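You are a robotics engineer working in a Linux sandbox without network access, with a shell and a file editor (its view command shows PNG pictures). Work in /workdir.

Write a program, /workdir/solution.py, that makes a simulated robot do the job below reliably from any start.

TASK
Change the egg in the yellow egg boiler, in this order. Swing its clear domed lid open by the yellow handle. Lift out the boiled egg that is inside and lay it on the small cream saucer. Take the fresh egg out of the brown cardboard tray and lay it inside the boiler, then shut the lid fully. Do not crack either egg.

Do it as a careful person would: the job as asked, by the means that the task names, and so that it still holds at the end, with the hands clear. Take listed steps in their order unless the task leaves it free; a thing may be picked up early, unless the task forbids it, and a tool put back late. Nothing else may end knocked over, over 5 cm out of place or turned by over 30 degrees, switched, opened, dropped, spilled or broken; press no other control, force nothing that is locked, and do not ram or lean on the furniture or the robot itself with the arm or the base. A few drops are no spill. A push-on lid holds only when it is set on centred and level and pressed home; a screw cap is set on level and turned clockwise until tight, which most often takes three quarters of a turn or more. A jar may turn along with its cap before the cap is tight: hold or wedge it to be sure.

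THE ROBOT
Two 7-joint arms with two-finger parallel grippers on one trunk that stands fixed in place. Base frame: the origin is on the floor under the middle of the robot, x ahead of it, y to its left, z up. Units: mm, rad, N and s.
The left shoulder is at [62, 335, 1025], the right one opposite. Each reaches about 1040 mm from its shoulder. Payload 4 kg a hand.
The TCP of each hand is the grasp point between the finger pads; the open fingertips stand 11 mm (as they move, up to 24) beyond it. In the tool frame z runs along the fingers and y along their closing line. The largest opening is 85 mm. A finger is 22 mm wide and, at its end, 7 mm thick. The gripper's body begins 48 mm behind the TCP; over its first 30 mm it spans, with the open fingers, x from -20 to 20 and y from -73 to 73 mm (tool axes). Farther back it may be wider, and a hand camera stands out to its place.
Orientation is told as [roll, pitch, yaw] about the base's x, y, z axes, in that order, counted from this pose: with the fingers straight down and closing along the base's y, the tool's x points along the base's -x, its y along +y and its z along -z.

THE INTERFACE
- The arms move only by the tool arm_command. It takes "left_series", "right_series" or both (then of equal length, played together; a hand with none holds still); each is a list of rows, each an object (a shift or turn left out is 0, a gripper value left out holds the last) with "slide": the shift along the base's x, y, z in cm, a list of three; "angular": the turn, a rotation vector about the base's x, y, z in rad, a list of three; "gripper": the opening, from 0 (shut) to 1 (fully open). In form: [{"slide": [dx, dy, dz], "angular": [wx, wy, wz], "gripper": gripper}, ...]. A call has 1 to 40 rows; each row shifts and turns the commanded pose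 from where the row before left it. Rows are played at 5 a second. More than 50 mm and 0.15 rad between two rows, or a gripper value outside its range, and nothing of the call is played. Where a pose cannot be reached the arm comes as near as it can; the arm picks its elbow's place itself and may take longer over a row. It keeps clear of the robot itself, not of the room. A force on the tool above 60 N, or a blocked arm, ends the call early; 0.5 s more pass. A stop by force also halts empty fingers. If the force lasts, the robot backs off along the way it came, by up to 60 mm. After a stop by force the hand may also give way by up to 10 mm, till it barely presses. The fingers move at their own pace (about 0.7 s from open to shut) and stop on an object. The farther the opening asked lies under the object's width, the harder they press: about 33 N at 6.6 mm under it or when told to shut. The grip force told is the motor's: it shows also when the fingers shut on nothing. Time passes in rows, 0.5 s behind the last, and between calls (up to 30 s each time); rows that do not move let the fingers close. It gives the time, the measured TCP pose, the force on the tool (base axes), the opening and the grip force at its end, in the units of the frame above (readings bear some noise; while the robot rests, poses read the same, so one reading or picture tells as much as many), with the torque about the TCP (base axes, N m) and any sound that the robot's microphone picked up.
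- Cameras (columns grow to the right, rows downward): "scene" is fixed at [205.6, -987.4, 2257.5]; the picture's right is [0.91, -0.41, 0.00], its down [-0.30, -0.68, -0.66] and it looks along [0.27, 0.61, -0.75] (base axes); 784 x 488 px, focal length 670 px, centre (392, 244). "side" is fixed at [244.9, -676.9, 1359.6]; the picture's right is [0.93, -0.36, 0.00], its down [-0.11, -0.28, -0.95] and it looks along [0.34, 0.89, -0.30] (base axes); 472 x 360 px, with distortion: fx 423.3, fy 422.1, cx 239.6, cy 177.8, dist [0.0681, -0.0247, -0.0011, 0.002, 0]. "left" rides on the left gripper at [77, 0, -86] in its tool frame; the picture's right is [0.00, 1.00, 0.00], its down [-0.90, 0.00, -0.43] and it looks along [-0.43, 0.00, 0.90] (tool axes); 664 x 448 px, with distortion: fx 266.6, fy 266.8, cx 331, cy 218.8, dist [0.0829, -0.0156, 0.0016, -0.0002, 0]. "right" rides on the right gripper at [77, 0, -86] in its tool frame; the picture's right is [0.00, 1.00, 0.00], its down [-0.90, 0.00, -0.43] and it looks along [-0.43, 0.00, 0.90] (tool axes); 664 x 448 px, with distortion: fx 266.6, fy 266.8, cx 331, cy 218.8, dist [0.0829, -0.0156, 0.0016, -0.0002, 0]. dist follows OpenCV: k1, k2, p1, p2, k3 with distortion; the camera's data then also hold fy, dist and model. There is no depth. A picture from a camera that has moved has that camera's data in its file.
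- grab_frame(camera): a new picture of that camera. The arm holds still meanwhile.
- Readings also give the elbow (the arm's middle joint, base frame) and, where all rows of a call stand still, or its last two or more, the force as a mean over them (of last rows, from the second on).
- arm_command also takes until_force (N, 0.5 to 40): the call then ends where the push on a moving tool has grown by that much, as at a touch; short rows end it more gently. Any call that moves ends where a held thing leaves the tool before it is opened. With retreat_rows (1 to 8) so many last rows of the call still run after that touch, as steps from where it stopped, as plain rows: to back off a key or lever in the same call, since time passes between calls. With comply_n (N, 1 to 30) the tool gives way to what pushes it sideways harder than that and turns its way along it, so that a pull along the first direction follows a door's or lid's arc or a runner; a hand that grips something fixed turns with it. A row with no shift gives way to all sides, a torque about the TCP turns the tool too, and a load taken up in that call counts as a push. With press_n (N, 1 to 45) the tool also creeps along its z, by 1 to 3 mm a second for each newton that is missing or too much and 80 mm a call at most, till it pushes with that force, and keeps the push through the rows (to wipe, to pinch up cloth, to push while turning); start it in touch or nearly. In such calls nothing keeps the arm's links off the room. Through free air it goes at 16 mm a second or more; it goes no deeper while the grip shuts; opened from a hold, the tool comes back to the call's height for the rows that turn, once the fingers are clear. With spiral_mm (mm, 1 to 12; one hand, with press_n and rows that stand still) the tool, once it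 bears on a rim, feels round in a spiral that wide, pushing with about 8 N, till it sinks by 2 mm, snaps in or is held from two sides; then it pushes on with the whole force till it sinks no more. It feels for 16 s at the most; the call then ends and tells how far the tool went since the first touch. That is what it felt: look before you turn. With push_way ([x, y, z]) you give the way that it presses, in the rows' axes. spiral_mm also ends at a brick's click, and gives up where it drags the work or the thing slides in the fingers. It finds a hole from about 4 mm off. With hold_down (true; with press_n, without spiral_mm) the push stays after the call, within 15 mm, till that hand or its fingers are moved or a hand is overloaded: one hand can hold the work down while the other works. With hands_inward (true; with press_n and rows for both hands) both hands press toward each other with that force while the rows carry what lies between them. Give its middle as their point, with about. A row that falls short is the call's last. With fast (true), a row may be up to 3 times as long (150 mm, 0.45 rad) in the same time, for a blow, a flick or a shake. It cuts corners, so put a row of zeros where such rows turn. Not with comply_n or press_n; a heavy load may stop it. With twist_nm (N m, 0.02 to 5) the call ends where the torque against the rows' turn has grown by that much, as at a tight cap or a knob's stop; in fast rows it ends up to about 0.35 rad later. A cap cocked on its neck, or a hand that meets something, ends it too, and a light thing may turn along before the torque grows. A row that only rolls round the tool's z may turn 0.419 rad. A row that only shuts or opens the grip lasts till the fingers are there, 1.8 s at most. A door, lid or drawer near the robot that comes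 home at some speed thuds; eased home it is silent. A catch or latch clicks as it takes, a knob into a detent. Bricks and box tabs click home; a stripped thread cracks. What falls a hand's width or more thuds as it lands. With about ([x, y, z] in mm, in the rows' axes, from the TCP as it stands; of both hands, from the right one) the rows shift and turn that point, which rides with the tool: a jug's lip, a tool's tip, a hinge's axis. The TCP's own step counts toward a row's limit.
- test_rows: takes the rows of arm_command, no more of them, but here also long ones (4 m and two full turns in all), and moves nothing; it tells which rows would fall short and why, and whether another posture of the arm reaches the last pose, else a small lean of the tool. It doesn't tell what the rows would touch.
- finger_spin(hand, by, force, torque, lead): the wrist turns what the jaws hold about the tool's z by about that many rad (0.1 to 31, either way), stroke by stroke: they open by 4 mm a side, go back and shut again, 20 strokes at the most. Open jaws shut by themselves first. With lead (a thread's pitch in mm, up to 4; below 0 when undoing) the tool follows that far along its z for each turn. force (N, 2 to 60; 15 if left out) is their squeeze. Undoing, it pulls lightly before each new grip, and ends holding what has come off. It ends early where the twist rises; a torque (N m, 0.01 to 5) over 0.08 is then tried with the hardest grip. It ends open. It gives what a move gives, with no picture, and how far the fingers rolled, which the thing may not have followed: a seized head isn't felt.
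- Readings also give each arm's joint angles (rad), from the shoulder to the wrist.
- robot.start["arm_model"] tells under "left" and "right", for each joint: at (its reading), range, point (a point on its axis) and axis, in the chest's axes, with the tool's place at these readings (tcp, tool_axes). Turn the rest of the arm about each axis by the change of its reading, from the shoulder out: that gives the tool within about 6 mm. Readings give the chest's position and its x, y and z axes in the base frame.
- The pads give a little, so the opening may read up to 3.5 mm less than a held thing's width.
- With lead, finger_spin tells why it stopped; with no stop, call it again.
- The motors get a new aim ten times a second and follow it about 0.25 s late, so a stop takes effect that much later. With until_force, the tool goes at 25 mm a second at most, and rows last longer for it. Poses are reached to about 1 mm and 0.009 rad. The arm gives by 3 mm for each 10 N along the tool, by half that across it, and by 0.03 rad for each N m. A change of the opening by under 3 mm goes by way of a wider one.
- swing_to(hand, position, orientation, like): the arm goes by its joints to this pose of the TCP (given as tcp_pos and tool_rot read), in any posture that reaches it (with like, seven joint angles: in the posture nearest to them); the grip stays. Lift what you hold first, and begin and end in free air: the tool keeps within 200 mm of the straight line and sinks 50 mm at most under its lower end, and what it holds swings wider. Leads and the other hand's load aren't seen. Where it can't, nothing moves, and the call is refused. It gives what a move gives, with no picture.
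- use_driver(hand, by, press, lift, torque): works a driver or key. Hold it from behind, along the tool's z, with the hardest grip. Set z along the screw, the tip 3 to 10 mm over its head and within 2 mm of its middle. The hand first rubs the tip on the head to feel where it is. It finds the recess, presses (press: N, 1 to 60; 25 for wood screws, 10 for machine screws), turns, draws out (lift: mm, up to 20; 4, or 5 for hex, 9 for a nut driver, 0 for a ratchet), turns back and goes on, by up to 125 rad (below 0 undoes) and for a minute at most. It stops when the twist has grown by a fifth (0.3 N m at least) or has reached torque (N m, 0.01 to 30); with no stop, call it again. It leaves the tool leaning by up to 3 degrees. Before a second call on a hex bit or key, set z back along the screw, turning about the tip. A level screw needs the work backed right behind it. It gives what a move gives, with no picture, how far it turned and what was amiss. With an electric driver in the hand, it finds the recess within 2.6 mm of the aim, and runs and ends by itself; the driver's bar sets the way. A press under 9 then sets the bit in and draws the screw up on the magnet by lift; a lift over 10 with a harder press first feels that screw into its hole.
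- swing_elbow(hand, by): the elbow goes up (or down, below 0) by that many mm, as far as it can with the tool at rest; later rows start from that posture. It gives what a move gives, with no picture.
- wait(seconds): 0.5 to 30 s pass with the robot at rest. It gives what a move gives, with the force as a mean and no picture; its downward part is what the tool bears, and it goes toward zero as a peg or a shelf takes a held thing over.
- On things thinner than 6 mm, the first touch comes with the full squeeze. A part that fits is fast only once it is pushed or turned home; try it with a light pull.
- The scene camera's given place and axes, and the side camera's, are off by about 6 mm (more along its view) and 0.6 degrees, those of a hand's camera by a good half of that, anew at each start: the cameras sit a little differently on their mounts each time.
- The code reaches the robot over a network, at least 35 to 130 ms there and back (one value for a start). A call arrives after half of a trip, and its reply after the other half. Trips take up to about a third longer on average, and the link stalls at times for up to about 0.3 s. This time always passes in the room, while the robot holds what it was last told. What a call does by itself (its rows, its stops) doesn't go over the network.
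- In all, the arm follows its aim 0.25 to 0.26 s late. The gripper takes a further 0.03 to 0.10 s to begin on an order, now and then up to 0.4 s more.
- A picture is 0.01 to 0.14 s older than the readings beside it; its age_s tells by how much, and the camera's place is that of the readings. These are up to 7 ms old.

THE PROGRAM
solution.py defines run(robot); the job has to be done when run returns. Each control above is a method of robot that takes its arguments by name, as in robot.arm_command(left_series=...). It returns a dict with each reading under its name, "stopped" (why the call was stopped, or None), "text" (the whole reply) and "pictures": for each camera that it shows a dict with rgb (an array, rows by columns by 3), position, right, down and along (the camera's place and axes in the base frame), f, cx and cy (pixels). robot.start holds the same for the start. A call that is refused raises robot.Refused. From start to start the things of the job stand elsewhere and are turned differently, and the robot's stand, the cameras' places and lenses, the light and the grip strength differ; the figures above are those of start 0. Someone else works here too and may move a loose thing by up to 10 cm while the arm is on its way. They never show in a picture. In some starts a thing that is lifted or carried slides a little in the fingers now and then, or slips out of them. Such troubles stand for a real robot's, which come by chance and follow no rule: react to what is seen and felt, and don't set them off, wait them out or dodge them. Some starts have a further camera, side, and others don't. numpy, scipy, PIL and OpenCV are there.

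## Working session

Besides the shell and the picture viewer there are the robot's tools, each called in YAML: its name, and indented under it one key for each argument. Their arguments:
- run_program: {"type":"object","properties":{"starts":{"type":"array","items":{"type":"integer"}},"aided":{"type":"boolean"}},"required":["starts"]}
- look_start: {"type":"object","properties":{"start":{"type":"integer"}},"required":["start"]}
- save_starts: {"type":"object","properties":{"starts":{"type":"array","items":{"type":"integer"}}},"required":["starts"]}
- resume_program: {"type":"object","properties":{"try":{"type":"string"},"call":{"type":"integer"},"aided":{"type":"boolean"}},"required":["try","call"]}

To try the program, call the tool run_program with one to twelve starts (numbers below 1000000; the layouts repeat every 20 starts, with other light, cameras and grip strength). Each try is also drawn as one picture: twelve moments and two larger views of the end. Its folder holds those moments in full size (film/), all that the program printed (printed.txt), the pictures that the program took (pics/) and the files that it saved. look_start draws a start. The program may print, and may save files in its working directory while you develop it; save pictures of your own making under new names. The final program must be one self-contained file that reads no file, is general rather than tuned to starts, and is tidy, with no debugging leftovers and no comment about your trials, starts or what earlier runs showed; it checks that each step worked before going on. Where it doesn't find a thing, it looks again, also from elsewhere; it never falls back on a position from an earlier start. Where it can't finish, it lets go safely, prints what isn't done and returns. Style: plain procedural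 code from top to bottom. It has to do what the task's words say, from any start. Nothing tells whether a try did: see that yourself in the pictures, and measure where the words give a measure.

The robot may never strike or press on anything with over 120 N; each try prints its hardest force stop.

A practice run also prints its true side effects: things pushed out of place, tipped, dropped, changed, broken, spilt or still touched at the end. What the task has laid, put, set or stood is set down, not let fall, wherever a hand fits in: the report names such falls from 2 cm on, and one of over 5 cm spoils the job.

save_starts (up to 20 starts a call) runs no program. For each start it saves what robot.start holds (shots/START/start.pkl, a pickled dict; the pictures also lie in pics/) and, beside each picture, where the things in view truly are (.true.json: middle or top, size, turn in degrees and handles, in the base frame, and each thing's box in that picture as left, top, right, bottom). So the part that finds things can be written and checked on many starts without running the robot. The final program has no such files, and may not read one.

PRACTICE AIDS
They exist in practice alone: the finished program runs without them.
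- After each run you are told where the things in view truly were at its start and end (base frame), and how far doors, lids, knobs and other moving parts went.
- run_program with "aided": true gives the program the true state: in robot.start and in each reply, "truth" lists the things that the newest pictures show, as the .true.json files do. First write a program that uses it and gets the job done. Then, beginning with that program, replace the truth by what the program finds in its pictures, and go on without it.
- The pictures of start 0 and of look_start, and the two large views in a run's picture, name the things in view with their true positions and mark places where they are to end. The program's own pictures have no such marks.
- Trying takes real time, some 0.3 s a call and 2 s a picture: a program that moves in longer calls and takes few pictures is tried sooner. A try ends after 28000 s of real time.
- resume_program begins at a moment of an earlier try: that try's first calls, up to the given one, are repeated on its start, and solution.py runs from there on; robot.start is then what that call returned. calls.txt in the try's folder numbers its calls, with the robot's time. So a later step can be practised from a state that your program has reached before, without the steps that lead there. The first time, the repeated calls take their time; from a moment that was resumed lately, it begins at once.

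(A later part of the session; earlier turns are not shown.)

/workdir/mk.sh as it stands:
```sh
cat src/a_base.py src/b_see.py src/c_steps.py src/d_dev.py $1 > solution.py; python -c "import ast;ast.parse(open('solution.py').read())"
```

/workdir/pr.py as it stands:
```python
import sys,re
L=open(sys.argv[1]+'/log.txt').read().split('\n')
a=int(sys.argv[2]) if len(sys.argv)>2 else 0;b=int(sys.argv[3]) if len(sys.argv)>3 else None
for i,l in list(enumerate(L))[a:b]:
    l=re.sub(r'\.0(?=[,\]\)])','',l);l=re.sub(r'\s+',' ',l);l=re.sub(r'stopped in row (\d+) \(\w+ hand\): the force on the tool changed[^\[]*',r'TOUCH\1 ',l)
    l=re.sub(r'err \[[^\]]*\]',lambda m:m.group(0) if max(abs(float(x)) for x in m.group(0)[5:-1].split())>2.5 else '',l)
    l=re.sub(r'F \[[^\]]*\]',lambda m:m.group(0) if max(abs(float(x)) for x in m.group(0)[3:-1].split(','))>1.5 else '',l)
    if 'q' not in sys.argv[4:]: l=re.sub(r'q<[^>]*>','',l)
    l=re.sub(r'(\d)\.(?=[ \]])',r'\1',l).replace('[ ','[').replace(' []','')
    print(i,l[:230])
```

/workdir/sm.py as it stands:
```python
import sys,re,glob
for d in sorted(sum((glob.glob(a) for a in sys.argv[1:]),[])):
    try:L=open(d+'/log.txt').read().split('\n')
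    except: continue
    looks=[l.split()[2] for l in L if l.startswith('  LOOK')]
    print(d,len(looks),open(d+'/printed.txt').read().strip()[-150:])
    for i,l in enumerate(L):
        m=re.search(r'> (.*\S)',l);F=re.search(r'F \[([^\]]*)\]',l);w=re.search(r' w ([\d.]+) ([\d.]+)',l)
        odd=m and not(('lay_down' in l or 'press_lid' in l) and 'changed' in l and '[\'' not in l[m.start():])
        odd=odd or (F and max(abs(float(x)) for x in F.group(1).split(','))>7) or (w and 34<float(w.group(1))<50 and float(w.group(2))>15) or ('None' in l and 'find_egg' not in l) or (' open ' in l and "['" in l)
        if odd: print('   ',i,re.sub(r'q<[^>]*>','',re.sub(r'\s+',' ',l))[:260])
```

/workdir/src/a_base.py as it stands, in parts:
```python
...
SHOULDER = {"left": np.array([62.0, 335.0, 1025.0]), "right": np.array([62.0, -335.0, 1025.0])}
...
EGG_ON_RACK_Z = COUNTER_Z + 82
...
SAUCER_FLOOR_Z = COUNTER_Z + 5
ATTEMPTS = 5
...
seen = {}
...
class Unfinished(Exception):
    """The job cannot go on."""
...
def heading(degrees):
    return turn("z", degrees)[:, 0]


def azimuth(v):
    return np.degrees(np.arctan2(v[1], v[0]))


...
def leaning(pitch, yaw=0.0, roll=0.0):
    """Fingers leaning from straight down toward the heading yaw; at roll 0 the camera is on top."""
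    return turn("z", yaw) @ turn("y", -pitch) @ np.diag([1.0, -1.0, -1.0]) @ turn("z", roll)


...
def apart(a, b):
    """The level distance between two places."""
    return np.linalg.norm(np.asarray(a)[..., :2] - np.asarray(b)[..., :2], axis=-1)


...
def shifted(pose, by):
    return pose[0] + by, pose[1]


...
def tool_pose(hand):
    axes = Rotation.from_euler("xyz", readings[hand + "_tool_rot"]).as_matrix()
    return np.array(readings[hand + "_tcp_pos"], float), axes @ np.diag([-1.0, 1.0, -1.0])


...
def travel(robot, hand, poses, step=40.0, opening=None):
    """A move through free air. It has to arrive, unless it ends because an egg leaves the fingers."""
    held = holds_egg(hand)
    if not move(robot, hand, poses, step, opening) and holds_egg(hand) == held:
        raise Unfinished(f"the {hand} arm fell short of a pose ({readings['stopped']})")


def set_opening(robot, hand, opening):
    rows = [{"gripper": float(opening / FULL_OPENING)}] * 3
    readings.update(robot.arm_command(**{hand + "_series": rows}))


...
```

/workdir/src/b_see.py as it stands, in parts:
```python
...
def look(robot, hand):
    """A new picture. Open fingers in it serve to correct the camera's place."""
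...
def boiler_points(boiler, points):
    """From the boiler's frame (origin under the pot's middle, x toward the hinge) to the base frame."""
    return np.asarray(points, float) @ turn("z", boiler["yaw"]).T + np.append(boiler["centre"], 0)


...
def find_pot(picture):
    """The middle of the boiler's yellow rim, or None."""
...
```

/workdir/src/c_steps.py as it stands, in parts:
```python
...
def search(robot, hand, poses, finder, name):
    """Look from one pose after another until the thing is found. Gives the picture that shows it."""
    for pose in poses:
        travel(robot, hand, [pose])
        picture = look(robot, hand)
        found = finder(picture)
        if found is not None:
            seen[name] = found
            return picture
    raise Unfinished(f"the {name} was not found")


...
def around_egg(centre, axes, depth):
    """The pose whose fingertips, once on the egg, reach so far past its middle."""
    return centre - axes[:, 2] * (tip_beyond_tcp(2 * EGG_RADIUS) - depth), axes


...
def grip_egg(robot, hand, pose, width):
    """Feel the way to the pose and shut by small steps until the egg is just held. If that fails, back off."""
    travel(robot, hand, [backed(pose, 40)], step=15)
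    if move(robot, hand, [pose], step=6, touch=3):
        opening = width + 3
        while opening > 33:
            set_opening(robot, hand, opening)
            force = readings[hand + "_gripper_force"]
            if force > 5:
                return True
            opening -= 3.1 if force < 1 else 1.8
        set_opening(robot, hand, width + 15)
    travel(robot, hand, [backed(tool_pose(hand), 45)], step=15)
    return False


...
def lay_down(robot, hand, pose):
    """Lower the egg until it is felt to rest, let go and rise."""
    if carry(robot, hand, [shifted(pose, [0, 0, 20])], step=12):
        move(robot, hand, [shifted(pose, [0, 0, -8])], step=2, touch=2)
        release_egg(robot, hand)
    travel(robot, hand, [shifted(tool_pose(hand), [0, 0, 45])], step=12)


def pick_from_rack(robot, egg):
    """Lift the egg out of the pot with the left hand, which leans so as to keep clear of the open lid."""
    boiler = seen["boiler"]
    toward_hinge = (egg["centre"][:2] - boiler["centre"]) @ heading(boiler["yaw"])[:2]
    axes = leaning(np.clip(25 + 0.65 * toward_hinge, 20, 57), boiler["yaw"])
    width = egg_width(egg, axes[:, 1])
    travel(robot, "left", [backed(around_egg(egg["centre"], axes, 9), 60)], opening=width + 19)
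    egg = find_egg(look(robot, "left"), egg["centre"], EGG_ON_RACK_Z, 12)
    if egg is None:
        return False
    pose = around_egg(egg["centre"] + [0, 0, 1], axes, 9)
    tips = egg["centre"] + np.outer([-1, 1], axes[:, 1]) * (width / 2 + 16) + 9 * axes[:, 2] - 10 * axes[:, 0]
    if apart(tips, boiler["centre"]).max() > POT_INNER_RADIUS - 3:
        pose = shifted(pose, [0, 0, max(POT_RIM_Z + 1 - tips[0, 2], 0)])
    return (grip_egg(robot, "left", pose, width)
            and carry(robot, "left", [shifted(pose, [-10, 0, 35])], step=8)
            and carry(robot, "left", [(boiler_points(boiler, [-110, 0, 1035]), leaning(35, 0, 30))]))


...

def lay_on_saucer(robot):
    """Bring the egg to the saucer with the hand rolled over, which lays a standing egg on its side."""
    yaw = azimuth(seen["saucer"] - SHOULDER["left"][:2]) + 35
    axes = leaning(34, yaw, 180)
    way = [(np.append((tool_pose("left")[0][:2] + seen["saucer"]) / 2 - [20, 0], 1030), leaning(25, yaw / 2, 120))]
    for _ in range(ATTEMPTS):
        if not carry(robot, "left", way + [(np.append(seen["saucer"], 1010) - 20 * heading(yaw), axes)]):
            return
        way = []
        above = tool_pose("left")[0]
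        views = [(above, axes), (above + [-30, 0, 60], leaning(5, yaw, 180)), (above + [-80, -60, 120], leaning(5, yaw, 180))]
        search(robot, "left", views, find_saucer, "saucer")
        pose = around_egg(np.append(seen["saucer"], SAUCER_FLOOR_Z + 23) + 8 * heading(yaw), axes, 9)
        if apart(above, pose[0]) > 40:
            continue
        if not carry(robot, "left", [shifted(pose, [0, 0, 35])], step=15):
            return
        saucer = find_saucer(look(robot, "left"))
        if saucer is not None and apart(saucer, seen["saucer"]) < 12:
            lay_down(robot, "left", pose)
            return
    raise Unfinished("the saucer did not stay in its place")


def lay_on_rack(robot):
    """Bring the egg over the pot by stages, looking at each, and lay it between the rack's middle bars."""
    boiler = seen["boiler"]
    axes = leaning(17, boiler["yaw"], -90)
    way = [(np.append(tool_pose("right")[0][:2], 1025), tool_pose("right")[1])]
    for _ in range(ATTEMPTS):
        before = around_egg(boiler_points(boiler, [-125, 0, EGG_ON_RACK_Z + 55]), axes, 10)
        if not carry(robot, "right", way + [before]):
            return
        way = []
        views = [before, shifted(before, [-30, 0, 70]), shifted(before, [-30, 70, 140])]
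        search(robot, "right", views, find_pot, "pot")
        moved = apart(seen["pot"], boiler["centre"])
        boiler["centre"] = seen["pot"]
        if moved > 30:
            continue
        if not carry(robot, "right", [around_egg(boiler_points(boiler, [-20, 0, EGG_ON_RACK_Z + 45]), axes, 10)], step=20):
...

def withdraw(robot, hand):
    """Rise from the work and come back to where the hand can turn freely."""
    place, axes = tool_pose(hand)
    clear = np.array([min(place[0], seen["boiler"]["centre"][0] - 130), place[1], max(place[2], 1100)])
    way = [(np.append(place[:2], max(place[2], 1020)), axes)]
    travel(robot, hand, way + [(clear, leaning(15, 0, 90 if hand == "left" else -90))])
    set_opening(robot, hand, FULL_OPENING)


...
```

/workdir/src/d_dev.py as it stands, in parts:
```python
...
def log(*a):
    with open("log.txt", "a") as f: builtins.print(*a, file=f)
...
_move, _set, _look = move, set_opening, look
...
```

View /workdir/runs/017_start29/film.png

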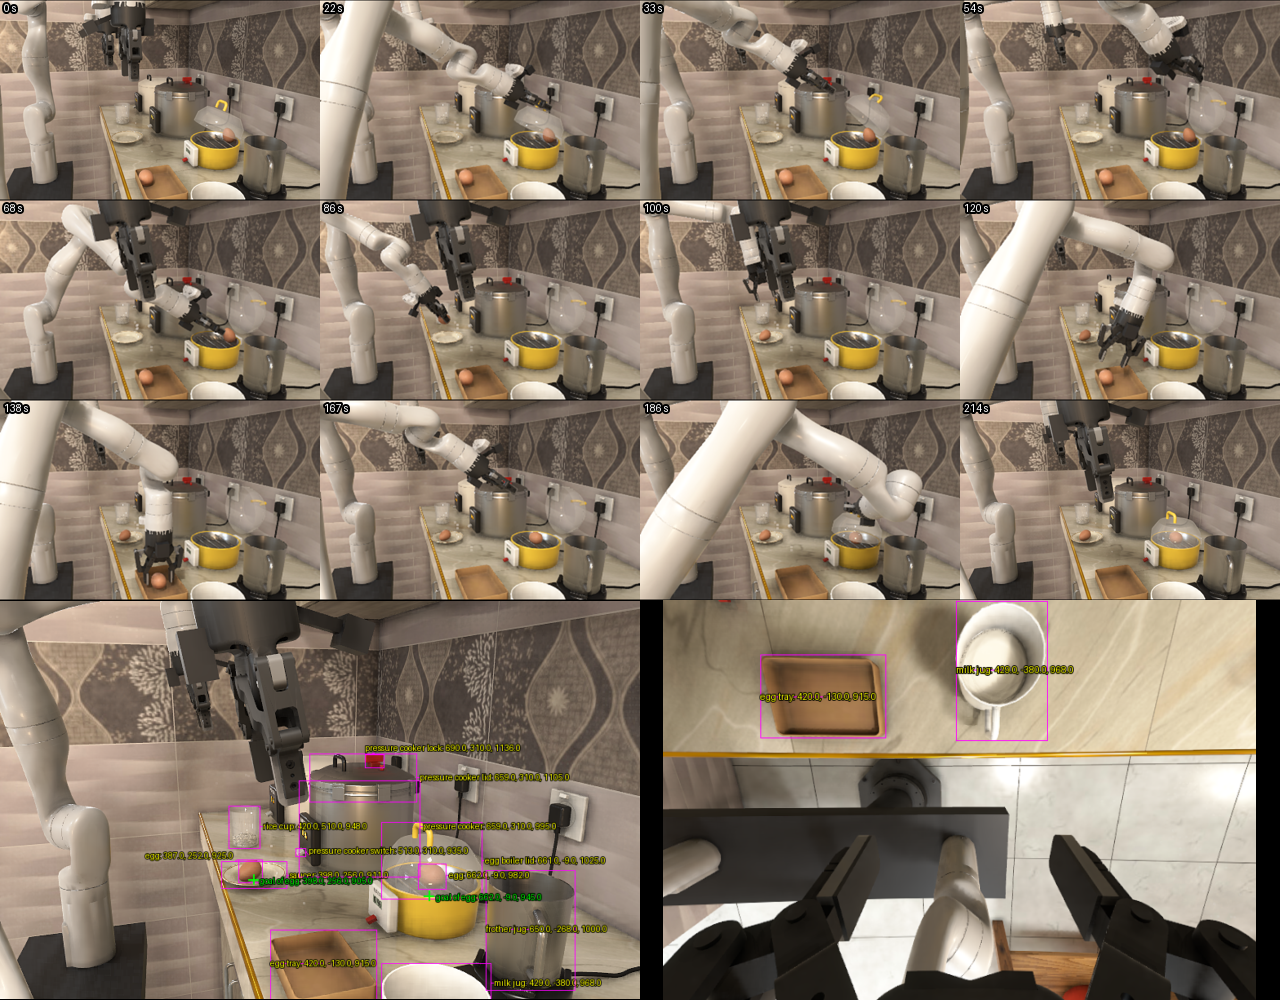

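```bash
cd /workdir; sed -i 's/if force > 5:/if force > 4.5:/; s/opening -= 3.1 if force < 1 else 1.8/opening -= 3.1 if force < 1 else 1.4/' src/c_steps.py
cat > src/e_fault.py <<'E'

# dev faults: DROPS = {(hand, nth carry call): extra shift before letting go}
_carry = carry; NC = {"left": 0, "right": 0}
def carry(robot, hand, poses, step=30.0):
    NC[hand] += 1; k = (hand, NC[hand])
    if k in DROPS:
        _carry(robot, hand, DROPS[k](poses), step)
        log("FAULT drop", k); set_opening(robot, hand, 60); robot.wait(seconds=1.5); set_opening(robot, hand, 39)
        return False
    return _carry(robot, hand, poses, step)
E
cat > tmp/f.py <<'E'
DROPS = {("left", 1): lambda p: p, ("left", 4): lambda p: p[:1], ("right", 2): lambda p: p, ("right", 5): lambda p: p[:1] + [shifted(p[-1], [-30, -30, 0])]}
E
cat src/e_fault.py tmp/f.py > tmp/ff.py; sh mk.sh tmp/ff.py
```

```text
(no output)
```

run_program:
  starts: [31,32]
  aided: true

```text
start 31: the program ran to its end; ended at 200 s after 116 calls; force stops 0; side effects: egg broken; spilled 29 ml or g; egg was dropped, not set down; something was spilt; egg was let fall 6100 cm into its place; picture: runs/018_start31/film.png
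truly, at the start (base frame, mm): egg boiler lid middle [633.0, -10.0, 1058.0], turned to 22.7 degrees (shut 0.0, open 100.0); egg middle [665.0, -9.0, 984.0], turned 85.0 degrees; saucer top [356.0, 132.0, 905.0], turned 121.0 degrees; egg middle [339.0, -93.0, 924.0], turned -20.0 degrees; egg boiler top [610.0, -10.0, 945.0], turned -90.0 degrees; egg tray middle [370.0, -130.0, 915.0], turned 90.0 degrees; saucer middle [356.0, 132.0, 911.0], turned 121.0 degrees; pressure cooker lid middle [609.0, 310.0, 1105.0], turned to -0.0 degrees (shut 0.0, open 98.0); pressure cooker lock middle [640.0, 310.0, 1136.0], turned to 0.0 degrees (shut 0.0, open 90.0); pressure cooker switch middle [463.0, 310.0, 935.0], turned to -0.0 degrees (shut 0.0, open 40.0); egg boiler switch middle [499.0, -10.0, 915.0], turned to -0.0 degrees (shut 0.0, open 40.0); frother jug middle [600.0, -268.0, 1000.0], turned -120.0 degrees; milk jug middle [379.0, -380.0, 968.0], turned -180.0 degrees; milk frother switch middle [519.0, -272.0, 915.0], turned to -0.0 degrees (shut 0.0, open 40.0); pressure cooker middle [609.0, 310.0, 995.0], turned -90.0 degrees; egg boiler middle [609.0, -10.0, 938.0], turned -90.0 degrees
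truly, at the end (base frame, mm): egg boiler lid middle [748.0, -7.0, 1076.0], turned to 88.8 degrees (shut 0.0, open 100.0); egg middle [-10099.0, -2169.0, -59979.0], turned -10.0 degrees; saucer top [356.0, 132.0, 905.0], turned 121.0 degrees; egg middle [339.0, -93.0, 924.0], turned -20.0 degrees; egg boiler top [612.0, -10.0, 945.0], turned -89.0 degrees; egg boiler switch middle [501.0, -13.0, 915.0], turned to -0.0 degrees (shut 0.0, open 40.0); egg boiler middle [611.0, -10.0, 938.0], turned -89.0 degrees; saucer middle [356.0, 132.0, 911.0], turned 121.0 degrees; pressure cooker lid middle [609.0, 310.0, 1105.0], turned to -0.0 degrees (shut 0.0, open 98.0); pressure cooker lock middle [640.0, 310.0, 1136.0], turned to 0.0 degrees (shut 0.0, open 90.0); egg tray middle [370.0, -130.0, 915.0], turned 90.0 degrees; pressure cooker switch middle [463.0, 310.0, 935.0], turned to -0.0 degrees (shut 0.0, open 40.0); milk jug middle [379.0, -380.0, 968.0], turned -180.0 degrees; pressure cooker middle [609.0, 310.0, 995.0], turned -90.0 degrees; frother jug middle [600.0, -268.0, 1000.0], turned -120.0 degrees; milk frother middle [601.0, -250.0, 924.0], turned -90.0 degrees
truly, parts that move: egg boiler lid turns from 0 (shut) to 100 (open) degrees: 22.7 at the start, 22.7 to 88.8 on the way, 88.8 at the end; pressure cooker lid turns from 0 (shut) to 98 (open) degrees: -0 at the start, -0 to -0 on the way, -0 at the end; pressure cooker lock turns from 0 (shut) to 90 (open) degrees: 0 at the start, 0 to 0 on the way, 0 at the end; pressure cooker switch turns from 0 (shut) to 40 (open) degrees: -0 at the start, -0 to -0 on the way, -0 at the end; egg boiler switch turns from 0 (shut) to 40 (open) degrees: -0 at the start, -0 to -0 on the way, -0 at the end; milk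 frother switch turns from 0 (shut) to 40 (open) degrees: -0 at the start, -0 to -0 on the way, -0 at the end; egg boiler socket switch turns from 0 (shut) to 40 (open) degrees: 40 at the start, 40 to 40 on the way, 40 at the end; milk frother socket switch turns from 0 (shut) to 40 (open) degrees: 40 at the start, 40 to 40 on the way, 40 at the end
Stopped: the boiled egg did not get onto the saucer. Not done: lay the boiled egg on the saucer; lay the fresh egg in the boiler; shut the lid.

start 32: the program ran to its end; ended at 168 s after 99 calls; force stops 0; side effects: egg broken; spilled 29 ml or g; egg was dropped, not set down; something was spilt; egg was let fall 6099 cm into its place; picture: runs/018_start32/film.png
truly, at the start (base frame, mm): egg boiler lid middle [683.0, 40.0, 1058.0], turned to 22.7 degrees (shut 0.0, open 100.0); egg middle [715.0, 42.0, 984.0], turned 85.0 degrees; saucer top [418.0, 232.0, 905.0], turned -100.0 degrees; egg middle [389.0, -42.0, 924.0], turned -20.0 degrees; egg boiler top [660.0, 40.0, 945.0], turned -90.0 degrees; egg tray middle [420.0, -80.0, 915.0], turned 90.0 degrees; saucer middle [418.0, 232.0, 911.0], turned -100.0 degrees; milk jug middle [429.0, -330.0, 968.0], turned -180.0 degrees; pressure cooker switch middle [513.0, 360.0, 935.0], turned to -0.0 degrees (shut 0.0, open 40.0); egg boiler switch middle [549.0, 40.0, 915.0], turned to -0.0 degrees (shut 0.0, open 40.0); frother jug middle [650.0, -218.0, 1000.0], turned -120.0 degrees; pressure cooker lid middle [659.0, 360.0, 1105.0], turned to -0.0 degrees (shut 0.0, open 98.0); milk frother switch middle [569.0, -222.0, 915.0], turned to -0.0 degrees (shut 0.0, open 40.0); pressure cooker lock middle [690.0, 360.0, 1136.0], turned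 to 0.0 degrees (shut 0.0, open 90.0); milk frother middle [651.0, -200.0, 924.0], turned -90.0 degrees; egg boiler middle [659.0, 40.0, 938.0], turned -90.0 degrees
truly, at the end (base frame, mm): egg boiler lid middle [798.0, 40.0, 1075.0], turned to 90.0 degrees (shut 0.0, open 100.0); egg middle [-10040.0, -2127.0, -59986.0], turned -18.0 degrees; saucer top [418.0, 232.0, 905.0], turned -100.0 degrees; egg middle [389.0, -42.0, 924.0], turned -20.0 degrees; egg boiler top [660.0, 41.0, 945.0], turned -90.0 degrees; milk jug middle [429.0, -330.0, 968.0], turned -180.0 degrees; egg tray middle [420.0, -80.0, 915.0], turned 90.0 degrees; egg boiler switch middle [549.0, 41.0, 915.0], turned to -0.0 degrees (shut 0.0, open 40.0); saucer middle [418.0, 232.0, 911.0], turned -100.0 degrees
truly, parts that move: egg boiler lid turns from 0 (shut) to 100 (open) degrees: 22.7 at the start, 22.4 to 90 on the way, 90 at the end; pressure cooker switch turns from 0 (shut) to 40 (open) degrees: -0 at the start, -0 to -0 on the way, -0 at the end; egg boiler switch turns from 0 (shut) to 40 (open) degrees: -0 at the start, -0 to -0 on the way, -0 at the end; pressure cooker lid turns from 0 (shut) to 98 (open) degrees: -0 at the start, -0 to -0 on the way, -0 at the end; milk frother switch turns from 0 (shut) to 40 (open) degrees: -0 at the start, -0 to -0 on the way, -0 at the end; pressure cooker lock turns from 0 (shut) to 90 (open) degrees: 0 at the start, 0 to 0 on the way, 0 at the end; egg boiler socket switch turns from 0 (shut) to 40 (open) degrees: 40 at the start, 40 to 40 on the way, 40 at the end; milk frother socket switch turns from 0 (shut) to 40 (open) degrees: 40 at the start, 40 to 40 on the way, 40 at the end
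Stopped: the egg was not found. Not done: lay the boiled egg on the saucer; lay the fresh egg in the boiler; shut the lid.
```

```bash
cd /workdir; python sm.py 'runs/018*'; for d in runs/018*; do echo $d; python pr.py $d 48 | grep -E 'LOOK|FAULT|find_egg|TOUCH|heard' | cut -c1-150; done
```

```text
runs/018_start31 33 Stopped: the boiled egg did not get onto the saucer. Not done: lay the boiled egg on the saucer; lay the fresh egg in the boiler; shut the lid.
    84 l open 60.0 F [0.4, 0.7, -0.6] w 59.4 0.0 ['heard: crash']
runs/018_start32 27 Stopped: the egg was not found. Not done: lay the boiled egg on the saucer; lay the fresh egg in the boiler; shut the lid.
    85 l open 60.0 F [0.3, -0.6, -0.6] w 59.9 0.1 ['heard: crash']
runs/018_start31
49  LOOK 9 pick_from_rack [(88.5, 612, -8)] [[667, -8, 984], [339, -93, 924]] [[356, 132]] [[370, -130]]
50  find_egg [668.7 -8.5 981.9] [3.4 -1 -9.4] [0.95, 1]
57 FAULT drop ('left', 1)
63  LOOK 10 move_boiled_egg [(88.7, 612, -8)] [[661, 3, 984], [339, -93, 924]] [[356, 132]] [[370, -130]]
65  find_egg None
67  LOOK 11 view_boiler [(88.7, 612, -8)] [[661, 3, 984], [339, -93, 924]] [[356, 132]] [[370, -130]]
70  find_egg [664.1 2.6 982 ] [1.1 3.2 -9.4] [0.96, 1]
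72  LOOK 12 pick_from_rack [(88.7, 612, -8)] [[661, 3, 984], [339, -93, 924]] [[356, 132]] [[370, -130]]
73  find_egg [661.6 2.2 982 ] [0.4 2.4 -9.7] [0.99, 1]
83 FAULT drop ('left', 4)
84 l open 60.0  w 59.4 0.0 ['heard: crash']
89  LOOK 13 move_boiled_egg [(88.8, 612, -8)] [[-10099, -2169, -59979], [339, -93, 924]] [[356, 132]] [[370, -130]]
91  find_egg None
93  LOOK 14 view_boiler [(88.8, 612, -8)] [[-10099, -2169, -59979], [339, -93, 924]] [[356, 132]] [[370, -130]]
96  find_egg None
98  LOOK 15 move_boiled_egg [(88.8, 612, -8)] [[-10099, -2169, -59979], [339, -93, 924]] [[356, 132]] [[370, -130]]
101  LOOK 16 find_stray_egg [(88.8, 612, -8)] [[-10099, -2169, -59979], [339, -93, 924]] [[356, 132]] [[370, -130]]
102  find_egg [529.5 60.1 923.5] [-9.4 3.3 0 ] [0.82, 0.5]
104  LOOK 17 pick_from_above [(88.8, 612, -8)] [[-10099, -2169, -59979], [339, -93, 924]] [[356, 132]] [[370, -130]]
105  find_egg None
109  LOOK 18 move_boiled_egg [(88.8, 612, -8)] [[-10099, -2169, -59979], [339, -93, 924]] [[356, 132]] [[370, -130]]
111  find_egg None
113  LOOK 19 view_boiler [(88.8, 612, -8)] [[-10099, -2169, -59979], [339, -93, 924]] [[356, 132]] [[370, -130]]
116  find_egg None
118  LOOK 20 move_boiled_egg [(88.8, 612, -8)] [[-10099, -2169, -59979], [339, -93, 924]] [[356, 132]] [[370, -130]]
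121  LOOK 21 find_stray_egg [(88.8, 612, -8)] [[-10099, -2169, -59979], [339, -93, 924]] [[356, 132]] [[370, -130]]
122  find_egg [529.5 60.4 923.5] [9.5 -3.1 -0 ] [0.84, 0.48]
124  LOOK 22 pick_from_above [(88.8, 612, -8)] [[-10099, -2169, -59979], [339, -93, 924]] [[356, 132]] [[370, -130]]
125  find_egg None
129  LOOK 23 move_boiled_egg [(88.8, 612, -8)] [[-10099, -2169, -59979], [339, -93, 924]] [[356, 132]] [[370, -130]]
131  find_egg None
133  LOOK 24 view_boiler [(88.8, 612, -8)] [[-10099, -2169, -59979], [339, -93, 924]] [[356, 132]] [[370, -130]]
136  find_egg None
138  LOOK 25 move_boiled_egg [(88.8, 612, -8)] [[-10099, -2169, -59979], [339, -93, 924]] [[356, 132]] [[370, -130]]
141  LOOK 26 find_stray_egg [(88.8, 612, -8)] [[-10099, -2169, -59979], [339, -93, 924]] [[356, 132]] [[370, -130]]
142  find_egg [529 60 923.5] [9.4 -3.5 -0 ] [0.84, 0.5]
144  LOOK 27 pick_from_above [(88.8, 612, -8)] [[-10099, -2169, -59979], [339, -93, 924]] [[356, 132]] [[370, -130]]
145  find_egg None
149  LOOK 28 move_boiled_egg [(88.8, 612, -8)] [[-10099, -2169, -59979], [339, -93, 924]] [[356, 132]] [[370, -130]]
151  find_egg None
153  LOOK 29 view_boiler [(88.8, 612, -8)] [[-10099, -2169, -59979], [339, -93, 924]] [[356, 132]] [[370, -130]]
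156  find_egg None
158  LOOK 30 move_boiled_egg [(88.8, 612, -8)] [[-10099, -2169, -59979], [339, -93, 924]] [[356, 132]] [[370, -130]]
161  LOOK 31 find_stray_egg [(88.8, 612, -8)] [[-10099, -2169, -59979], [339, -93, 924]] [[356, 132]] [[370, -130]]
162  find_egg [522.4 62.5 923.4] [-4.1 3.3 8.5] [0.84, 0.58]
164  LOOK 32 pick_from_above [(88.8, 612, -8)] [[-10099, -2169, -59979], [339, -93, 924]] [[356, 132]] [[370, -130]]
165  find_egg None
runs/018_start32
49  LOOK 9 pick_from_rack [(89.6, 660, 40)] [[713, 40, 985], [389, -42, 924]] [[418, 232]] [[420, -80]]
50  find_egg [714 39.3 981.9] [4 -1.7 -9 ] [0.96, 1]
58 FAULT drop ('left', 1)
64  LOOK 10 move_boiled_egg [(89.9, 660, 40)] [[713, 42, 984], [389, -42, 924]] [[418, 232]] [[420, -80]]
66  find_egg None
68  LOOK 11 view_boiler [(89.9, 660, 40)] [[713, 42, 984], [389, -42, 924]] [[418, 232]] [[420, -80]]
71  find_egg [713.9 40.5 982 ] [3.6 -3.8 -8.5] [0.97, 1]
73  LOOK 12 pick_from_rack [(89.9, 660, 40)] [[713, 42, 984], [389, -42, 924]] [[418, 232]] [[420, -80]]
74  find_egg [714.6 41.3 982 ] [4.8 -3.6 -8 ] [0.96, 1]
84 FAULT drop ('left', 4)
85 l open 60.0  w 59.9 0.1 ['heard: crash']
90  LOOK 13 move_boiled_egg [(90, 660, 40)] [[-10040, -2127, -59986], [389, -42, 924]] [[418, 232]] [[420, -80]]
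92  find_egg None
94  LOOK 14 view_boiler [(90, 660, 40)] [[-10040, -2127, -59986], [389, -42, 924]] [[418, 232]] [[420, -80]]
97  find_egg None
99  LOOK 15 move_boiled_egg [(90, 660, 40)] [[-10040, -2127, -59986], [389, -42, 924]] [[418, 232]] [[420, -80]]
102  LOOK 16 find_stray_egg [(90, 660, 40)] [[-10040, -2127, -59986], [389, -42, 924]] [[418, 232]] [[420, -80]]
103  find_egg None
105  LOOK 17 find_stray_egg [(90, 660, 40)] [[-10040, -2127, -59986], [389, -42, 924]] [[418, 232]] [[420, -80]]
106  find_egg None
108  LOOK 18 find_stray_egg [(90, 660, 40)] [[-10040, -2127, -59986], [389, -42, 924]] [[418, 232]] [[420, -80]]
109  find_egg [472.1 148.4 923.5] [7 -7.2 -0 ] [0.47, 0.46]
111  LOOK 19 pick_from_above [(90, 660, 40)] [[-10040, -2127, -59986], [389, -42, 924]] [[418, 232]] [[420, -80]]
112  find_egg None
116  LOOK 20 move_boiled_egg [(90, 660, 40)] [[-10040, -2127, -59986], [389, -42, 924]] [[418, 232]] [[420, -80]]
118  find_egg None
120  LOOK 21 view_boiler [(90, 660, 40)] [[-10040, -2127, -59986], [389, -42, 924]] [[418, 232]] [[420, -80]]
123  find_egg None
125  LOOK 22 move_boiled_egg [(90, 660, 40)] [[-10040, -2127, -59986], [389, -42, 924]] [[418, 232]] [[420, -80]]
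128  LOOK 23 find_stray_egg [(90, 660, 40)] [[-10040, -2127, -59986], [389, -42, 924]] [[418, 232]] [[420, -80]]
129  find_egg None
131  LOOK 24 find_stray_egg [(90, 660, 40)] [[-10040, -2127, -59986], [389, -42, 924]] [[418, 232]] [[420, -80]]
132  find_egg None
134  LOOK 25 find_stray_egg [(90, 660, 40)] [[-10040, -2127, -59986], [389, -42, 924]] [[418, 232]] [[420, -80]]
135  find_egg None [0.45, 0.44]
137  LOOK 26 find_stray_egg [(90, 660, 40)] [[-10040, -2127, -59986], [389, -42, 924]] [[418, 232]] [[420, -80]]
138  find_egg None
```

```bash
cd /workdir; python - <<'E'
s=open('src/c_steps.py').read()
a=s.index('def lay_on_saucer');b=s.index('def withdraw')
s=s[:a]+'''def lay_on_saucer(robot):
    """Bring the egg low over the saucer with the hand rolled over, which lays a standing egg on its side."""
    place, _ = tool_pose("left")
    yaw = azimuth(seen["saucer"] - SHOULDER["left"][:2]) + 35
    axes = leaning(34, yaw, 180)
    way = [(np.append((place[:2] + seen["saucer"]) / 2 - [20, 0], 1010), leaning(25, yaw / 2, 120))]
    for _ in range(ATTEMPTS):
        aim = seen["saucer"]
        pose = around_egg(np.append(aim, SAUCER_FLOOR_Z + 23) + 10 * heading(yaw), axes, 9)
        above = shifted(pose, [0, 0, 38])
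        if not carry(robot, "left", way + [above]):
            return
        wider = [(above[0] + by, leaning(5, yaw, 180)) for by in ([-20, 0, 50], [-60, 0, 130], [-80, -70, 160])]
        search(robot, "left", [above] + wider, find_saucer, "saucer")
        if apart(seen["saucer"], aim) < 10:
            lay_down(robot, "left", pose)
            return
        way = []
    raise Unfinished("the saucer did not stay in its place")


def lay_on_rack(robot):
    """Bring the egg over the pot in two stages, looking at each, and lay it between the rack's middle bars."""
    boiler = seen["boiler"]
    axes = leaning(17, boiler["yaw"], -90)
    place, held_axes = tool_pose("right")
    way = [(np.append(place[:2], 1020), held_axes)] if apart(place, boiler["centre"]) < 200 else []
    for _ in range(ATTEMPTS):
        before = around_egg(boiler_points(boiler, [-135, -20, EGG_ON_RACK_Z + 35]), axes, 10)
        if not carry(robot, "right", way + [before]):
            return
        search(robot, "right", [before, shifted(before, [-30, 0, 70]), shifted(before, [-30, 70, 140])], find_pot, "pot")
        way = []
        aim, boiler["centre"] = boiler["centre"], seen["pot"]
        if apart(seen["pot"], aim) > 30:
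            continue
        if not carry(robot, "right", [around_egg(boiler_points(boiler, [-15, 0, EGG_ON_RACK_Z + 35]), axes, 10)]):
            return
        pot = find_pot(look(robot, "right"))
        if pot is not None and apart(pot, boiler["centre"]) < 12:
            lay_down(robot, "right", around_egg(np.append(pot, EGG_ON_RACK_Z), axes, 10))
            return
    raise Unfinished("the boiler did not stay in its place")


'''+s[b:]
s=s.replace('''    for pose in poses:
        travel(robot, hand, [pose])
        picture = look(robot, hand)
''','''    for pose in poses:
        if np.linalg.norm(pose[0] - tool_pose(hand)[0]) > 5:
            travel(robot, hand, [pose])
        picture = look(robot, hand)
''').replace('[-110, 0, 1035]','[-110, 0, 1030]')
open('src/c_steps.py','w').write(s)
E
cat > src/e_fault.py <<'E'

_carry = carry; NC = {}
def carry(robot, hand, poses, step=30.0):
    who = sys._getframe(1).f_code.co_name; NC[who] = NC.get(who, 0) + 1; k = (who, NC[who])
    if k in DROPS:
        _carry(robot, hand, DROPS[k](poses), step)
        log("FAULT drop", k); set_opening(robot, hand, 70); robot.wait(seconds=1.5)
        _move(robot, hand, [shifted(tool_pose(hand), [0, 0, 50])]); set_opening(robot, hand, 39)
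        return False
    return _carry(robot, hand, poses, step)
def at(dx, dy, z, axes): return boiler_points(seen["boiler"], [dx, dy, z]), axes
E
cat > tmp/f.py <<'E'
DROPS = {("lay_on_saucer", 1): lambda p: [at(-150, 70, 1030, leaning(20, 0, 60)), at(-150, 70, 945, leaning(0, 0, 60))],
         ("pick_from_above", 2): lambda p: p,
         ("lay_on_rack", 1): lambda p: [at(-140, -90, 1000, leaning(0, 0, -40)), at(-140, -90, 945, leaning(0, 0, -40))]}
E
cat src/e_fault.py tmp/f.py > tmp/ff.py; sh mk.sh tmp/ff.py
```

```text
(no output)
```

run_program:
  starts: [33,34]
  aided: true

```text
start 33: the program ran to its end; ended at 278 s after 160 calls; force stops 0; side effects: none; picture: runs/019_start33/film.png
truly, at the start (base frame, mm): egg boiler lid middle [683.0, -60.0, 1058.0], turned to 22.7 degrees (shut 0.0, open 100.0); egg middle [715.0, -59.0, 984.0], turned 85.0 degrees; saucer top [425.0, 212.0, 905.0], turned 81.0 degrees; egg middle [389.0, -143.0, 924.0], turned -20.0 degrees; egg boiler top [660.0, -60.0, 945.0], turned -90.0 degrees; egg tray middle [420.0, -180.0, 915.0], turned 90.0 degrees; saucer middle [425.0, 212.0, 911.0], turned 81.0 degrees; pressure cooker lid middle [659.0, 260.0, 1105.0], turned to -0.0 degrees (shut 0.0, open 98.0); pressure cooker switch middle [513.0, 260.0, 935.0], turned to -0.0 degrees (shut 0.0, open 40.0); pressure cooker lock middle [690.0, 260.0, 1136.0], turned to 0.0 degrees (shut 0.0, open 90.0); milk jug middle [429.0, -430.0, 968.0], turned -180.0 degrees; egg boiler switch middle [549.0, -60.0, 915.0], turned to -0.0 degrees (shut 0.0, open 40.0); milk frother switch middle [569.0, -322.0, 915.0], turned to -0.0 degrees (shut 0.0, open 40.0); pressure cooker middle [659.0, 260.0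, 995.0], turned -90.0 degrees; frother jug middle [650.0, -318.0, 1000.0], turned -120.0 degrees
truly, at the end (base frame, mm): egg boiler lid middle [799.0, -58.0, 1076.0], turned to 89.1 degrees (shut 0.0, open 100.0); egg middle [444.0, 220.0, 924.0], turned -78.0 degrees; saucer top [425.0, 212.0, 905.0], turned 81.0 degrees; egg middle [635.0, -66.0, 982.0], turned 169.0 degrees; egg boiler top [662.0, -61.0, 945.0], turned -89.0 degrees; egg boiler middle [661.0, -61.0, 938.0], turned -89.0 degrees; egg boiler switch middle [551.0, -62.0, 915.0], turned to -0.0 degrees (shut 0.0, open 40.0); frother jug middle [650.0, -318.0, 1000.0], turned -120.0 degrees; egg tray middle [420.0, -180.0, 915.0], turned 90.0 degrees; milk frother middle [651.0, -300.0, 924.0], turned -90.0 degrees; egg boiler cord middle [869.0, -59.0, 938.0]; milk frother switch middle [569.0, -322.0, 915.0], turned to -0.0 degrees (shut 0.0, open 40.0); egg boiler plug middle [936.0, -60.0, 1070.0], turned -90.0 degrees; egg boiler socket switch middle [931.0, -60.0, 1106.0], turned to 40.0 degrees (shut 0.0, open 40.0); pressure cooker lid middle [659.0, 260.0, 1105.0], turned to -0.0 degrees (shut 0.0, open 98.0); pressure cooker middle [659.0, 260.0, 995.0], turned -90.0 degrees
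truly, parts that move: egg boiler lid turns from 0 (shut) to 100 (open) degrees: 22.7 at the start, 22.5 to 89.1 on the way, 89.1 at the end; pressure cooker lid turns from 0 (shut) to 98 (open) degrees: -0 at the start, -0 to -0 on the way, -0 at the end; pressure cooker switch turns from 0 (shut) to 40 (open) degrees: -0 at the start, -0 to -0 on the way, -0 at the end; pressure cooker lock turns from 0 (shut) to 90 (open) degrees: 0 at the start, 0 to 0 on the way, 0 at the end; egg boiler switch turns from 0 (shut) to 40 (open) degrees: -0 at the start, -0 to -0 on the way, -0 at the end; milk frother switch turns from 0 (shut) to 40 (open) degrees: -0 at the start, -0 to -0 on the way, -0 at the end; egg boiler socket switch turns from 0 (shut) to 40 (open) degrees: 40 at the start, 40 to 40 on the way, 40 at the end; milk frother socket switch turns from 0 (shut) to 40 (open) degrees: 40 at the start, 40 to 40 on the way, 40 at the end
solution.py:421: RuntimeWarning: invalid value encountered in sqrt
  ring = view / far + circle(np.sqrt(1 - 1 / far), 0, 48) @ tool_axes(view, np.array([0.7, 0.7, -0.2])).T
Stopped: the right arm fell short of a pose (None). Not done: lay the fresh egg in the boiler; shut the lid.

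start 34: the program ran to its end; ended at 275 s after 150 calls; force stops 0; side effects: none; picture: runs/019_start34/film.png
truly, at the start (base frame, mm): egg boiler lid middle [733.0, -10.0, 1058.0], turned to 22.7 degrees (shut 0.0, open 100.0); egg middle [765.0, -9.0, 984.0], turned 85.0 degrees; saucer top [434.0, 193.0, 905.0], turned 6.0 degrees; egg middle [439.0, -93.0, 924.0], turned -20.0 degrees; egg boiler top [710.0, -10.0, 945.0], turned -90.0 degrees; saucer middle [434.0, 193.0, 911.0], turned 6.0 degrees; egg tray middle [470.0, -130.0, 915.0], turned 90.0 degrees; milk jug middle [479.0, -380.0, 968.0], turned -180.0 degrees; pressure cooker switch middle [563.0, 310.0, 935.0], turned to -0.0 degrees (shut 0.0, open 40.0); pressure cooker lid middle [709.0, 310.0, 1105.0], turned to -0.0 degrees (shut 0.0, open 98.0); egg boiler switch middle [599.0, -10.0, 915.0], turned to -0.0 degrees (shut 0.0, open 40.0); milk frother switch middle [619.0, -272.0, 915.0], turned to -0.0 degrees (shut 0.0, open 40.0); pressure cooker lock middle [740.0, 310.0, 1136.0], turned to 0.0 degrees (shut 0.0, open 90.0); frother jug middle [700.0, -268.0, 1000.0], turned -120.0 degrees
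truly, at the end (base frame, mm): egg boiler lid middle [847.0, -10.0, 1077.0], turned to 87.3 degrees (shut 0.0, open 100.0); egg middle [454.0, 199.0, 924.0], turned -98.0 degrees; saucer top [434.0, 193.0, 905.0], turned 6.0 degrees; egg middle [577.0, -79.0, 920.0], turned -42.0 degrees; egg boiler top [713.0, -10.0, 945.0], turned -90.0 degrees; egg boiler switch middle [602.0, -10.0, 915.0], turned to -0.0 degrees (shut 0.0, open 40.0); egg tray middle [470.0, -130.0, 915.0], turned 90.0 degrees; egg boiler middle [712.0, -10.0, 938.0], turned -90.0 degrees; milk frother switch middle [619.0, -272.0, 915.0], turned to -0.0 degrees (shut 0.0, open 40.0); frother jug middle [700.0, -268.0, 1000.0], turned -120.0 degrees; milk frother middle [701.0, -250.0, 924.0], turned -90.0 degrees; saucer middle [434.0, 193.0, 911.0], turned 6.0 degrees; milk jug middle [479.0, -380.0, 968.0], turned -180.0 degrees; egg boiler cord middle [919.0, -10.0, 938.0]; utensil top drawer middle [600.0, -302.0, 694.0], slid to 0.0 (shut 0.0, open 380.0); rice drawer middle [602.0, 173.0, 707.0], slid to 0.0 (shut 0.0, open 380.0)
truly, parts that move: egg boiler lid turns from 0 (shut) to 100 (open) degrees: 22.7 at the start, 22.3 to 87.3 on the way, 87.3 at the end; pressure cooker switch turns from 0 (shut) to 40 (open) degrees: -0 at the start, -0 to -0 on the way, -0 at the end; pressure cooker lid turns from 0 (shut) to 98 (open) degrees: -0 at the start, -0 to -0 on the way, -0 at the end; egg boiler switch turns from 0 (shut) to 40 (open) degrees: -0 at the start, -0 to -0 on the way, -0 at the end; milk frother switch turns from 0 (shut) to 40 (open) degrees: -0 at the start, -0 to -0 on the way, -0 at the end; pressure cooker lock turns from 0 (shut) to 90 (open) degrees: 0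 at the start, 0 to 0 on the way, 0 at the end; egg boiler socket switch turns from 0 (shut) to 40 (open) degrees: 40 at the start, 40 to 40 on the way, 40 at the end; milk frother socket switch turns from 0 (shut) to 40 (open) degrees: 40 at the start, 40 to 40 on the way, 40 at the end
Stopped: the right arm fell short of a pose (None). Not done: lay the fresh egg in the boiler; shut the lid.
```

```bash
cd /workdir; python sm.py 'runs/019*'; for d in runs/019*; do echo $d; python pr.py $d 48 | grep -E 'LOOK|FAULT|find_egg|TOUCH|heard|draw' | sed -E 's/\[\([^)]*\)\]//' | cut -c1-120; done
```

```text
runs/019_start33 31 _axes(view, np.array([0.7, 0.7, -0.2])).T
Stopped: the right arm fell short of a pose (None). Not done: lay the fresh egg in the boiler; shut the lid.
    209 r let_go t273 [622. -65. 998.] err [ 0.9 -0.1 67.8] F [0.8, 1.3, 0.4] w 40.9 10.6  stopped in row 10 (right hand): the force on the tool changed by as much as was asked; the commanded pose now lies on the row's line, as far along as 
runs/019_start34 29 Stopped: the right arm fell short of a pose (None). Not done: lay the fresh egg in the boiler; shut the lid.
    126 r draw_from_wall t172 [ 477. -123. 945.] err [0.6 0.3 0.4] F [-0.1, 0.3, 0.2] w 41.7 15.3  
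    196 r let_go t269 [573. -78. 936.] err [-0.6 -1.1 4.8] F [-0.3, -1.0, 0.7] w 41.3 11.5  stopped in row 25 (right hand): the force on the tool changed by as much as was asked; the commanded pose now lies on the row's line, as far along as 
runs/019_start33
49  LOOK 9 pick_from_rack  [[717, -59, 984], [389, -143, 924]] [[420, -180]]
50  find_egg [717.3 -58.9 981.9] [7 1.6 -6.9] [0.92, 1]
59 FAULT drop ('lay_on_saucer', 1)
62 l withdraw t90 [514 9 1100]   w 39.5 0.0  
65  LOOK 10 move_boiled_egg  [[515, -18, 919], [389, -143, 924]] [[425, 212]] [[420, -180]]
67  find_egg None
69  LOOK 11 view_boiler  [[515, -18, 919], [389, -143, 924]] [[420, -180]]
72  find_egg None
74  LOOK 12 move_boiled_egg  [[515, -18, 919], [389, -143, 924]] [[425, 212]] [[420, -180]]
77  LOOK 13 find_stray_egg  [[515, -18, 919], [389, -143, 924]] [[425, 212]] [[420, -180]]
78  find_egg [512.3 -12.8 923.4] [6.7 -6.9 -2.7] [1, 1]
80  LOOK 14 pick_from_above  [[515, -18, 919], [389, -143, 924]] [[425, 212]] [[420, -180]]
81  find_egg [515.6 -18.5 921.2] [7.1 -7 0.2] [1, 1]
90  LOOK 15 lay_on_saucer  [[438, 218, 965], [389, -143, 924]] [[425, 212]] [[420, -180]]
93 l lay_down t126 [429 213 939] err [-0.1 -0.3 8 ]  w 41.0 4.2  TOUCH13 
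97 l withdraw t134 [428 213 1099]   w 57.1 0.0  
100  LOOK 16 move_boiled_egg  [[444, 220, 924], [389, -143, 924]] [[425, 212]] [[420, -180]]
102  find_egg [446 221.1 923.4] [9.5 3 -0 ] [1, 1]
105  LOOK 17 view_boiler  [[444, 220, 924], [389, -143, 924]] [[425, 212]] [[420, -180]]
108  find_egg None
110  LOOK 18 move_fresh_egg  [[444, 220, 924], [389, -143, 924]] [[425, 212]] [[420, -180]]
112  find_egg [389.3 -142.6 923.5] [1.1 9.9 0 ] [0.95, 1]
114  LOOK 19 pick_from_above  [[444, 220, 924], [389, -143, 924]] [[425, 212]] [[420, -180]]
115  find_egg [388.5 -141.7 923.5] [1.1 9.9 -0.1] [0.95, 0.92]
122 r draw_from_wall t162 [428 -172 945]   w 41.5 10.1  
124 r draw_from_wall t165 [440 -174 977]   w 56.5 0.1  
126  LOOK 20 pick_from_above  [[444, 220, 924], [419, -172, 924]] [[425, 212]] [[420, -180]]
127  find_egg [418.7 -171 923.3] [0.8 10 0 ] [0.95, 1]
135 FAULT drop ('pick_from_above', 2)
138 r withdraw t185 [417 -171 1100]   w 39.5 0.1  
141  LOOK 21 view_boiler  [[444, 220, 924], [449, -177, 924]] [[425, 212]] [[420, -180]]
144  find_egg None
146  LOOK 22 move_fresh_egg  [[444, 220, 924], [449, -177, 924]] [[425, 212]] [[420, -180]]
148  find_egg [450.2 -177.1 923.5] [1.6 -9.9 0 ] [0.91, 1]
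150  LOOK 23 pick_from_above  [[444, 220, 924], [449, -177, 924]] [[425, 212]] [[420, -180]]
151  find_egg [449 -176.8 923.2] [1.9 -9.8 -0 ] [0.93, 1]
158 r draw_from_wall t208 [413 -180 944]   w 42.4 12.0  
160 r draw_from_wall t211 [401 -182 975]   w 56.2 0.1  
162  LOOK 24 pick_from_above  [[444, 220, 924], [421, -180, 924]] [[425, 212]] [[420, -180]]
163  find_egg [420.9 -179.1 922.9] [1.7 -9.9 -0.1] [0.92, 1]
173 FAULT drop ('lay_on_rack', 1)
176 r withdraw t237 [525 -152 1100]   w 39.0 0.1  
179  LOOK 25 view_boiler  [[444, 220, 924], [533, -165, 919]] [[425, 212]] [[420, -180]]
182  find_egg None
184  LOOK 26 move_fresh_egg  [[444, 220, 924], [533, -165, 919]] [[425, 212]] [[420, -180]]
186  find_egg None
188  LOOK 27 find_stray_egg  [[444, 220, 924], [533, -165, 919]] [[425, 212]] [[420, -180]]
189  find_egg [531.2 -165.1 923.4] [6.5 6.8 -3.4] [0.97, 1]
191  LOOK 28 pick_from_above  [[444, 220, 924], [533, -165, 919]] [[425, 212]] [[420, -180]]
192  find_egg [532.3 -164.5 918.4] [6.7 7.4 0.4] [1, 1]
194  LOOK 29 pick_from_above  [[444, 220, 924], [533, -165, 919]] [[420, -180]]
195  find_egg [532.3 -164.2 918.3] [6.8 7.3 0.2] [1, 1]
205  LOOK 30 lay_on_rack  [[444, 220, 924], [529, -85, 1018]] [[425, 212]] [[420, -180]]
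209 r let_go t273 [622 -65 998] err [0.9 -0.1 67.8]  w 40.9 10.6  TOUCH10 
runs/019_start34
49  LOOK 9 pick_from_rack  [[768, -9, 984], [439, -93, 924]] [[470, -130]]
50  find_egg [768.4 -9.1 981.9] [3.4 -1.1 -9.3] [0.96, 1]
59 FAULT drop ('lay_on_saucer', 1)
62 l withdraw t92 [564 59 1101]   w 39.2 0.0  
65  LOOK 10 move_boiled_egg  [[583, 35, 919], [439, -93, 924]] [[434, 193]] [[470, -130]]
67  find_egg None
69  LOOK 11 view_boiler  [[583, 35, 919], [439, -93, 924]] [[434, 193]] [[470, -130]]
72  find_egg None
74  LOOK 12 move_boiled_egg  [[583, 35, 919], [439, -93, 924]] [[434, 193]] [[470, -130]]
77  LOOK 13 find_stray_egg  [[583, 35, 919], [439, -93, 924]] [[434, 193]] [[470, -130]]
78  find_egg [581.3 36.7 923.5] [9.3 -3.4 -1.7] [0.99, 1]
80  LOOK 14 pick_from_above  [[583, 35, 919], [439, -93, 924]] [[434, 193]] [[470, -130]]
81  find_egg [580.5 35.4 923.3] [-7.8 2.5 -5.8] [0.99, 0.83]
83  LOOK 15 pick_from_above  [[583, 35, 919], [439, -93, 924]] [[434, 193]] [[470, -130]]
84  find_egg [580 35.6 923.4] [-7.6 2.5 -6 ] [0.99, 0.79]
93  LOOK 16 lay_on_saucer  [[444, 195, 960], [439, -93, 924]] [[434, 193]] [[470, -130]]
96 l lay_down t132 [439 194 944] err [0.8 0.1 12.9]  w 41.3 4.5  TOUCH10 
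100 l withdraw t140 [438 195 1099]   w 55.8 0.0  
103  LOOK 17 move_boiled_egg  [[454, 199, 924], [439, -93, 924]] [[434, 193]] [[470, -130]]
105  find_egg [456 199.1 923.4] [10 -0.6 -0 ] [1, 1]
108  LOOK 18 view_boiler  [[454, 199, 924], [439, -93, 924]] [[434, 193]] [[470, -130]]
111  find_egg None
113  LOOK 19 move_fresh_egg  [[454, 199, 924], [439, -93, 924]] [[434, 193]] [[470, -130]]
115  find_egg [440.4 -92 923.5] [0.8 10 0.1] [0.95, 1]
117  LOOK 20 pick_from_above  [[454, 199, 924], [439, -93, 924]] [[434, 193]] [[470, -130]]
118  find_egg [438.6 -92.7 923.6] [1.2 9.9 -0.4] [0.97, 0.96]
126 r draw_from_wall t172 [477 -123 945]   w 41.7 15.3  
128 r draw_from_wall t175 [489 -124 977]   w 56.2 0.1  
130  LOOK 21 pick_from_above  [[454, 199, 924], [468, -122, 924]] [[434, 193]] [[470, -130]]
131  find_egg [467.6 -121.3 923.5] [0.7 10 -0.1] [0.94, 1]
140 FAULT drop ('pick_from_above', 2)
143 r withdraw t197 [467 -122 1100]   w 39.4 0.2  
146  LOOK 22 view_boiler  [[454, 199, 924], [467, -125, 924]] [[434, 193]] [[470, -130]]
149  find_egg None
151  LOOK 23 move_fresh_egg  [[454, 199, 924], [467, -125, 924]] [[434, 193]] [[470, -130]]
153  find_egg [468.8 -124.9 923.5] [1.3 9.9 0 ] [0.94, 1]
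155  LOOK 24 pick_from_above  [[454, 199, 924], [467, -125, 924]] [[434, 193]] [[470, -130]]
156  find_egg [466.5 -125.5 923.5] [1.4 9.9 -0.2] [0.95, 1]
166 FAULT drop ('lay_on_rack', 1)
169 r withdraw t234 [576 -99 1101]   w 38.8 0.0  
172  LOOK 25 view_boiler  [[454, 199, 924], [573, -102, 920]] [[434, 193]] [[470, -130]]
175  find_egg None
177  LOOK 26 move_fresh_egg  [[454, 199, 924], [573, -102, 920]] [[434, 193]] [[470, -130]]
179  find_egg None
181  LOOK 27 find_stray_egg  [[454, 199, 924], [573, -102, 920]] [[434, 193]] [[470, -130]]
182  find_egg [572.4 -102 923.4] [7.5 6.5 -1.1] [1, 1]
184  LOOK 28 pick_from_above  [[454, 199, 924], [573, -102, 920]] [[434, 193]] [[470, -130]]
185  find_egg [573.2 -101.5 922.5] [7.7 6.3 0.4] [1, 1]
196 r let_go t269 [573 -78 936] err [-0.6 -1.1 4.8]  w 41.3 11.5  TOUCH25 
```

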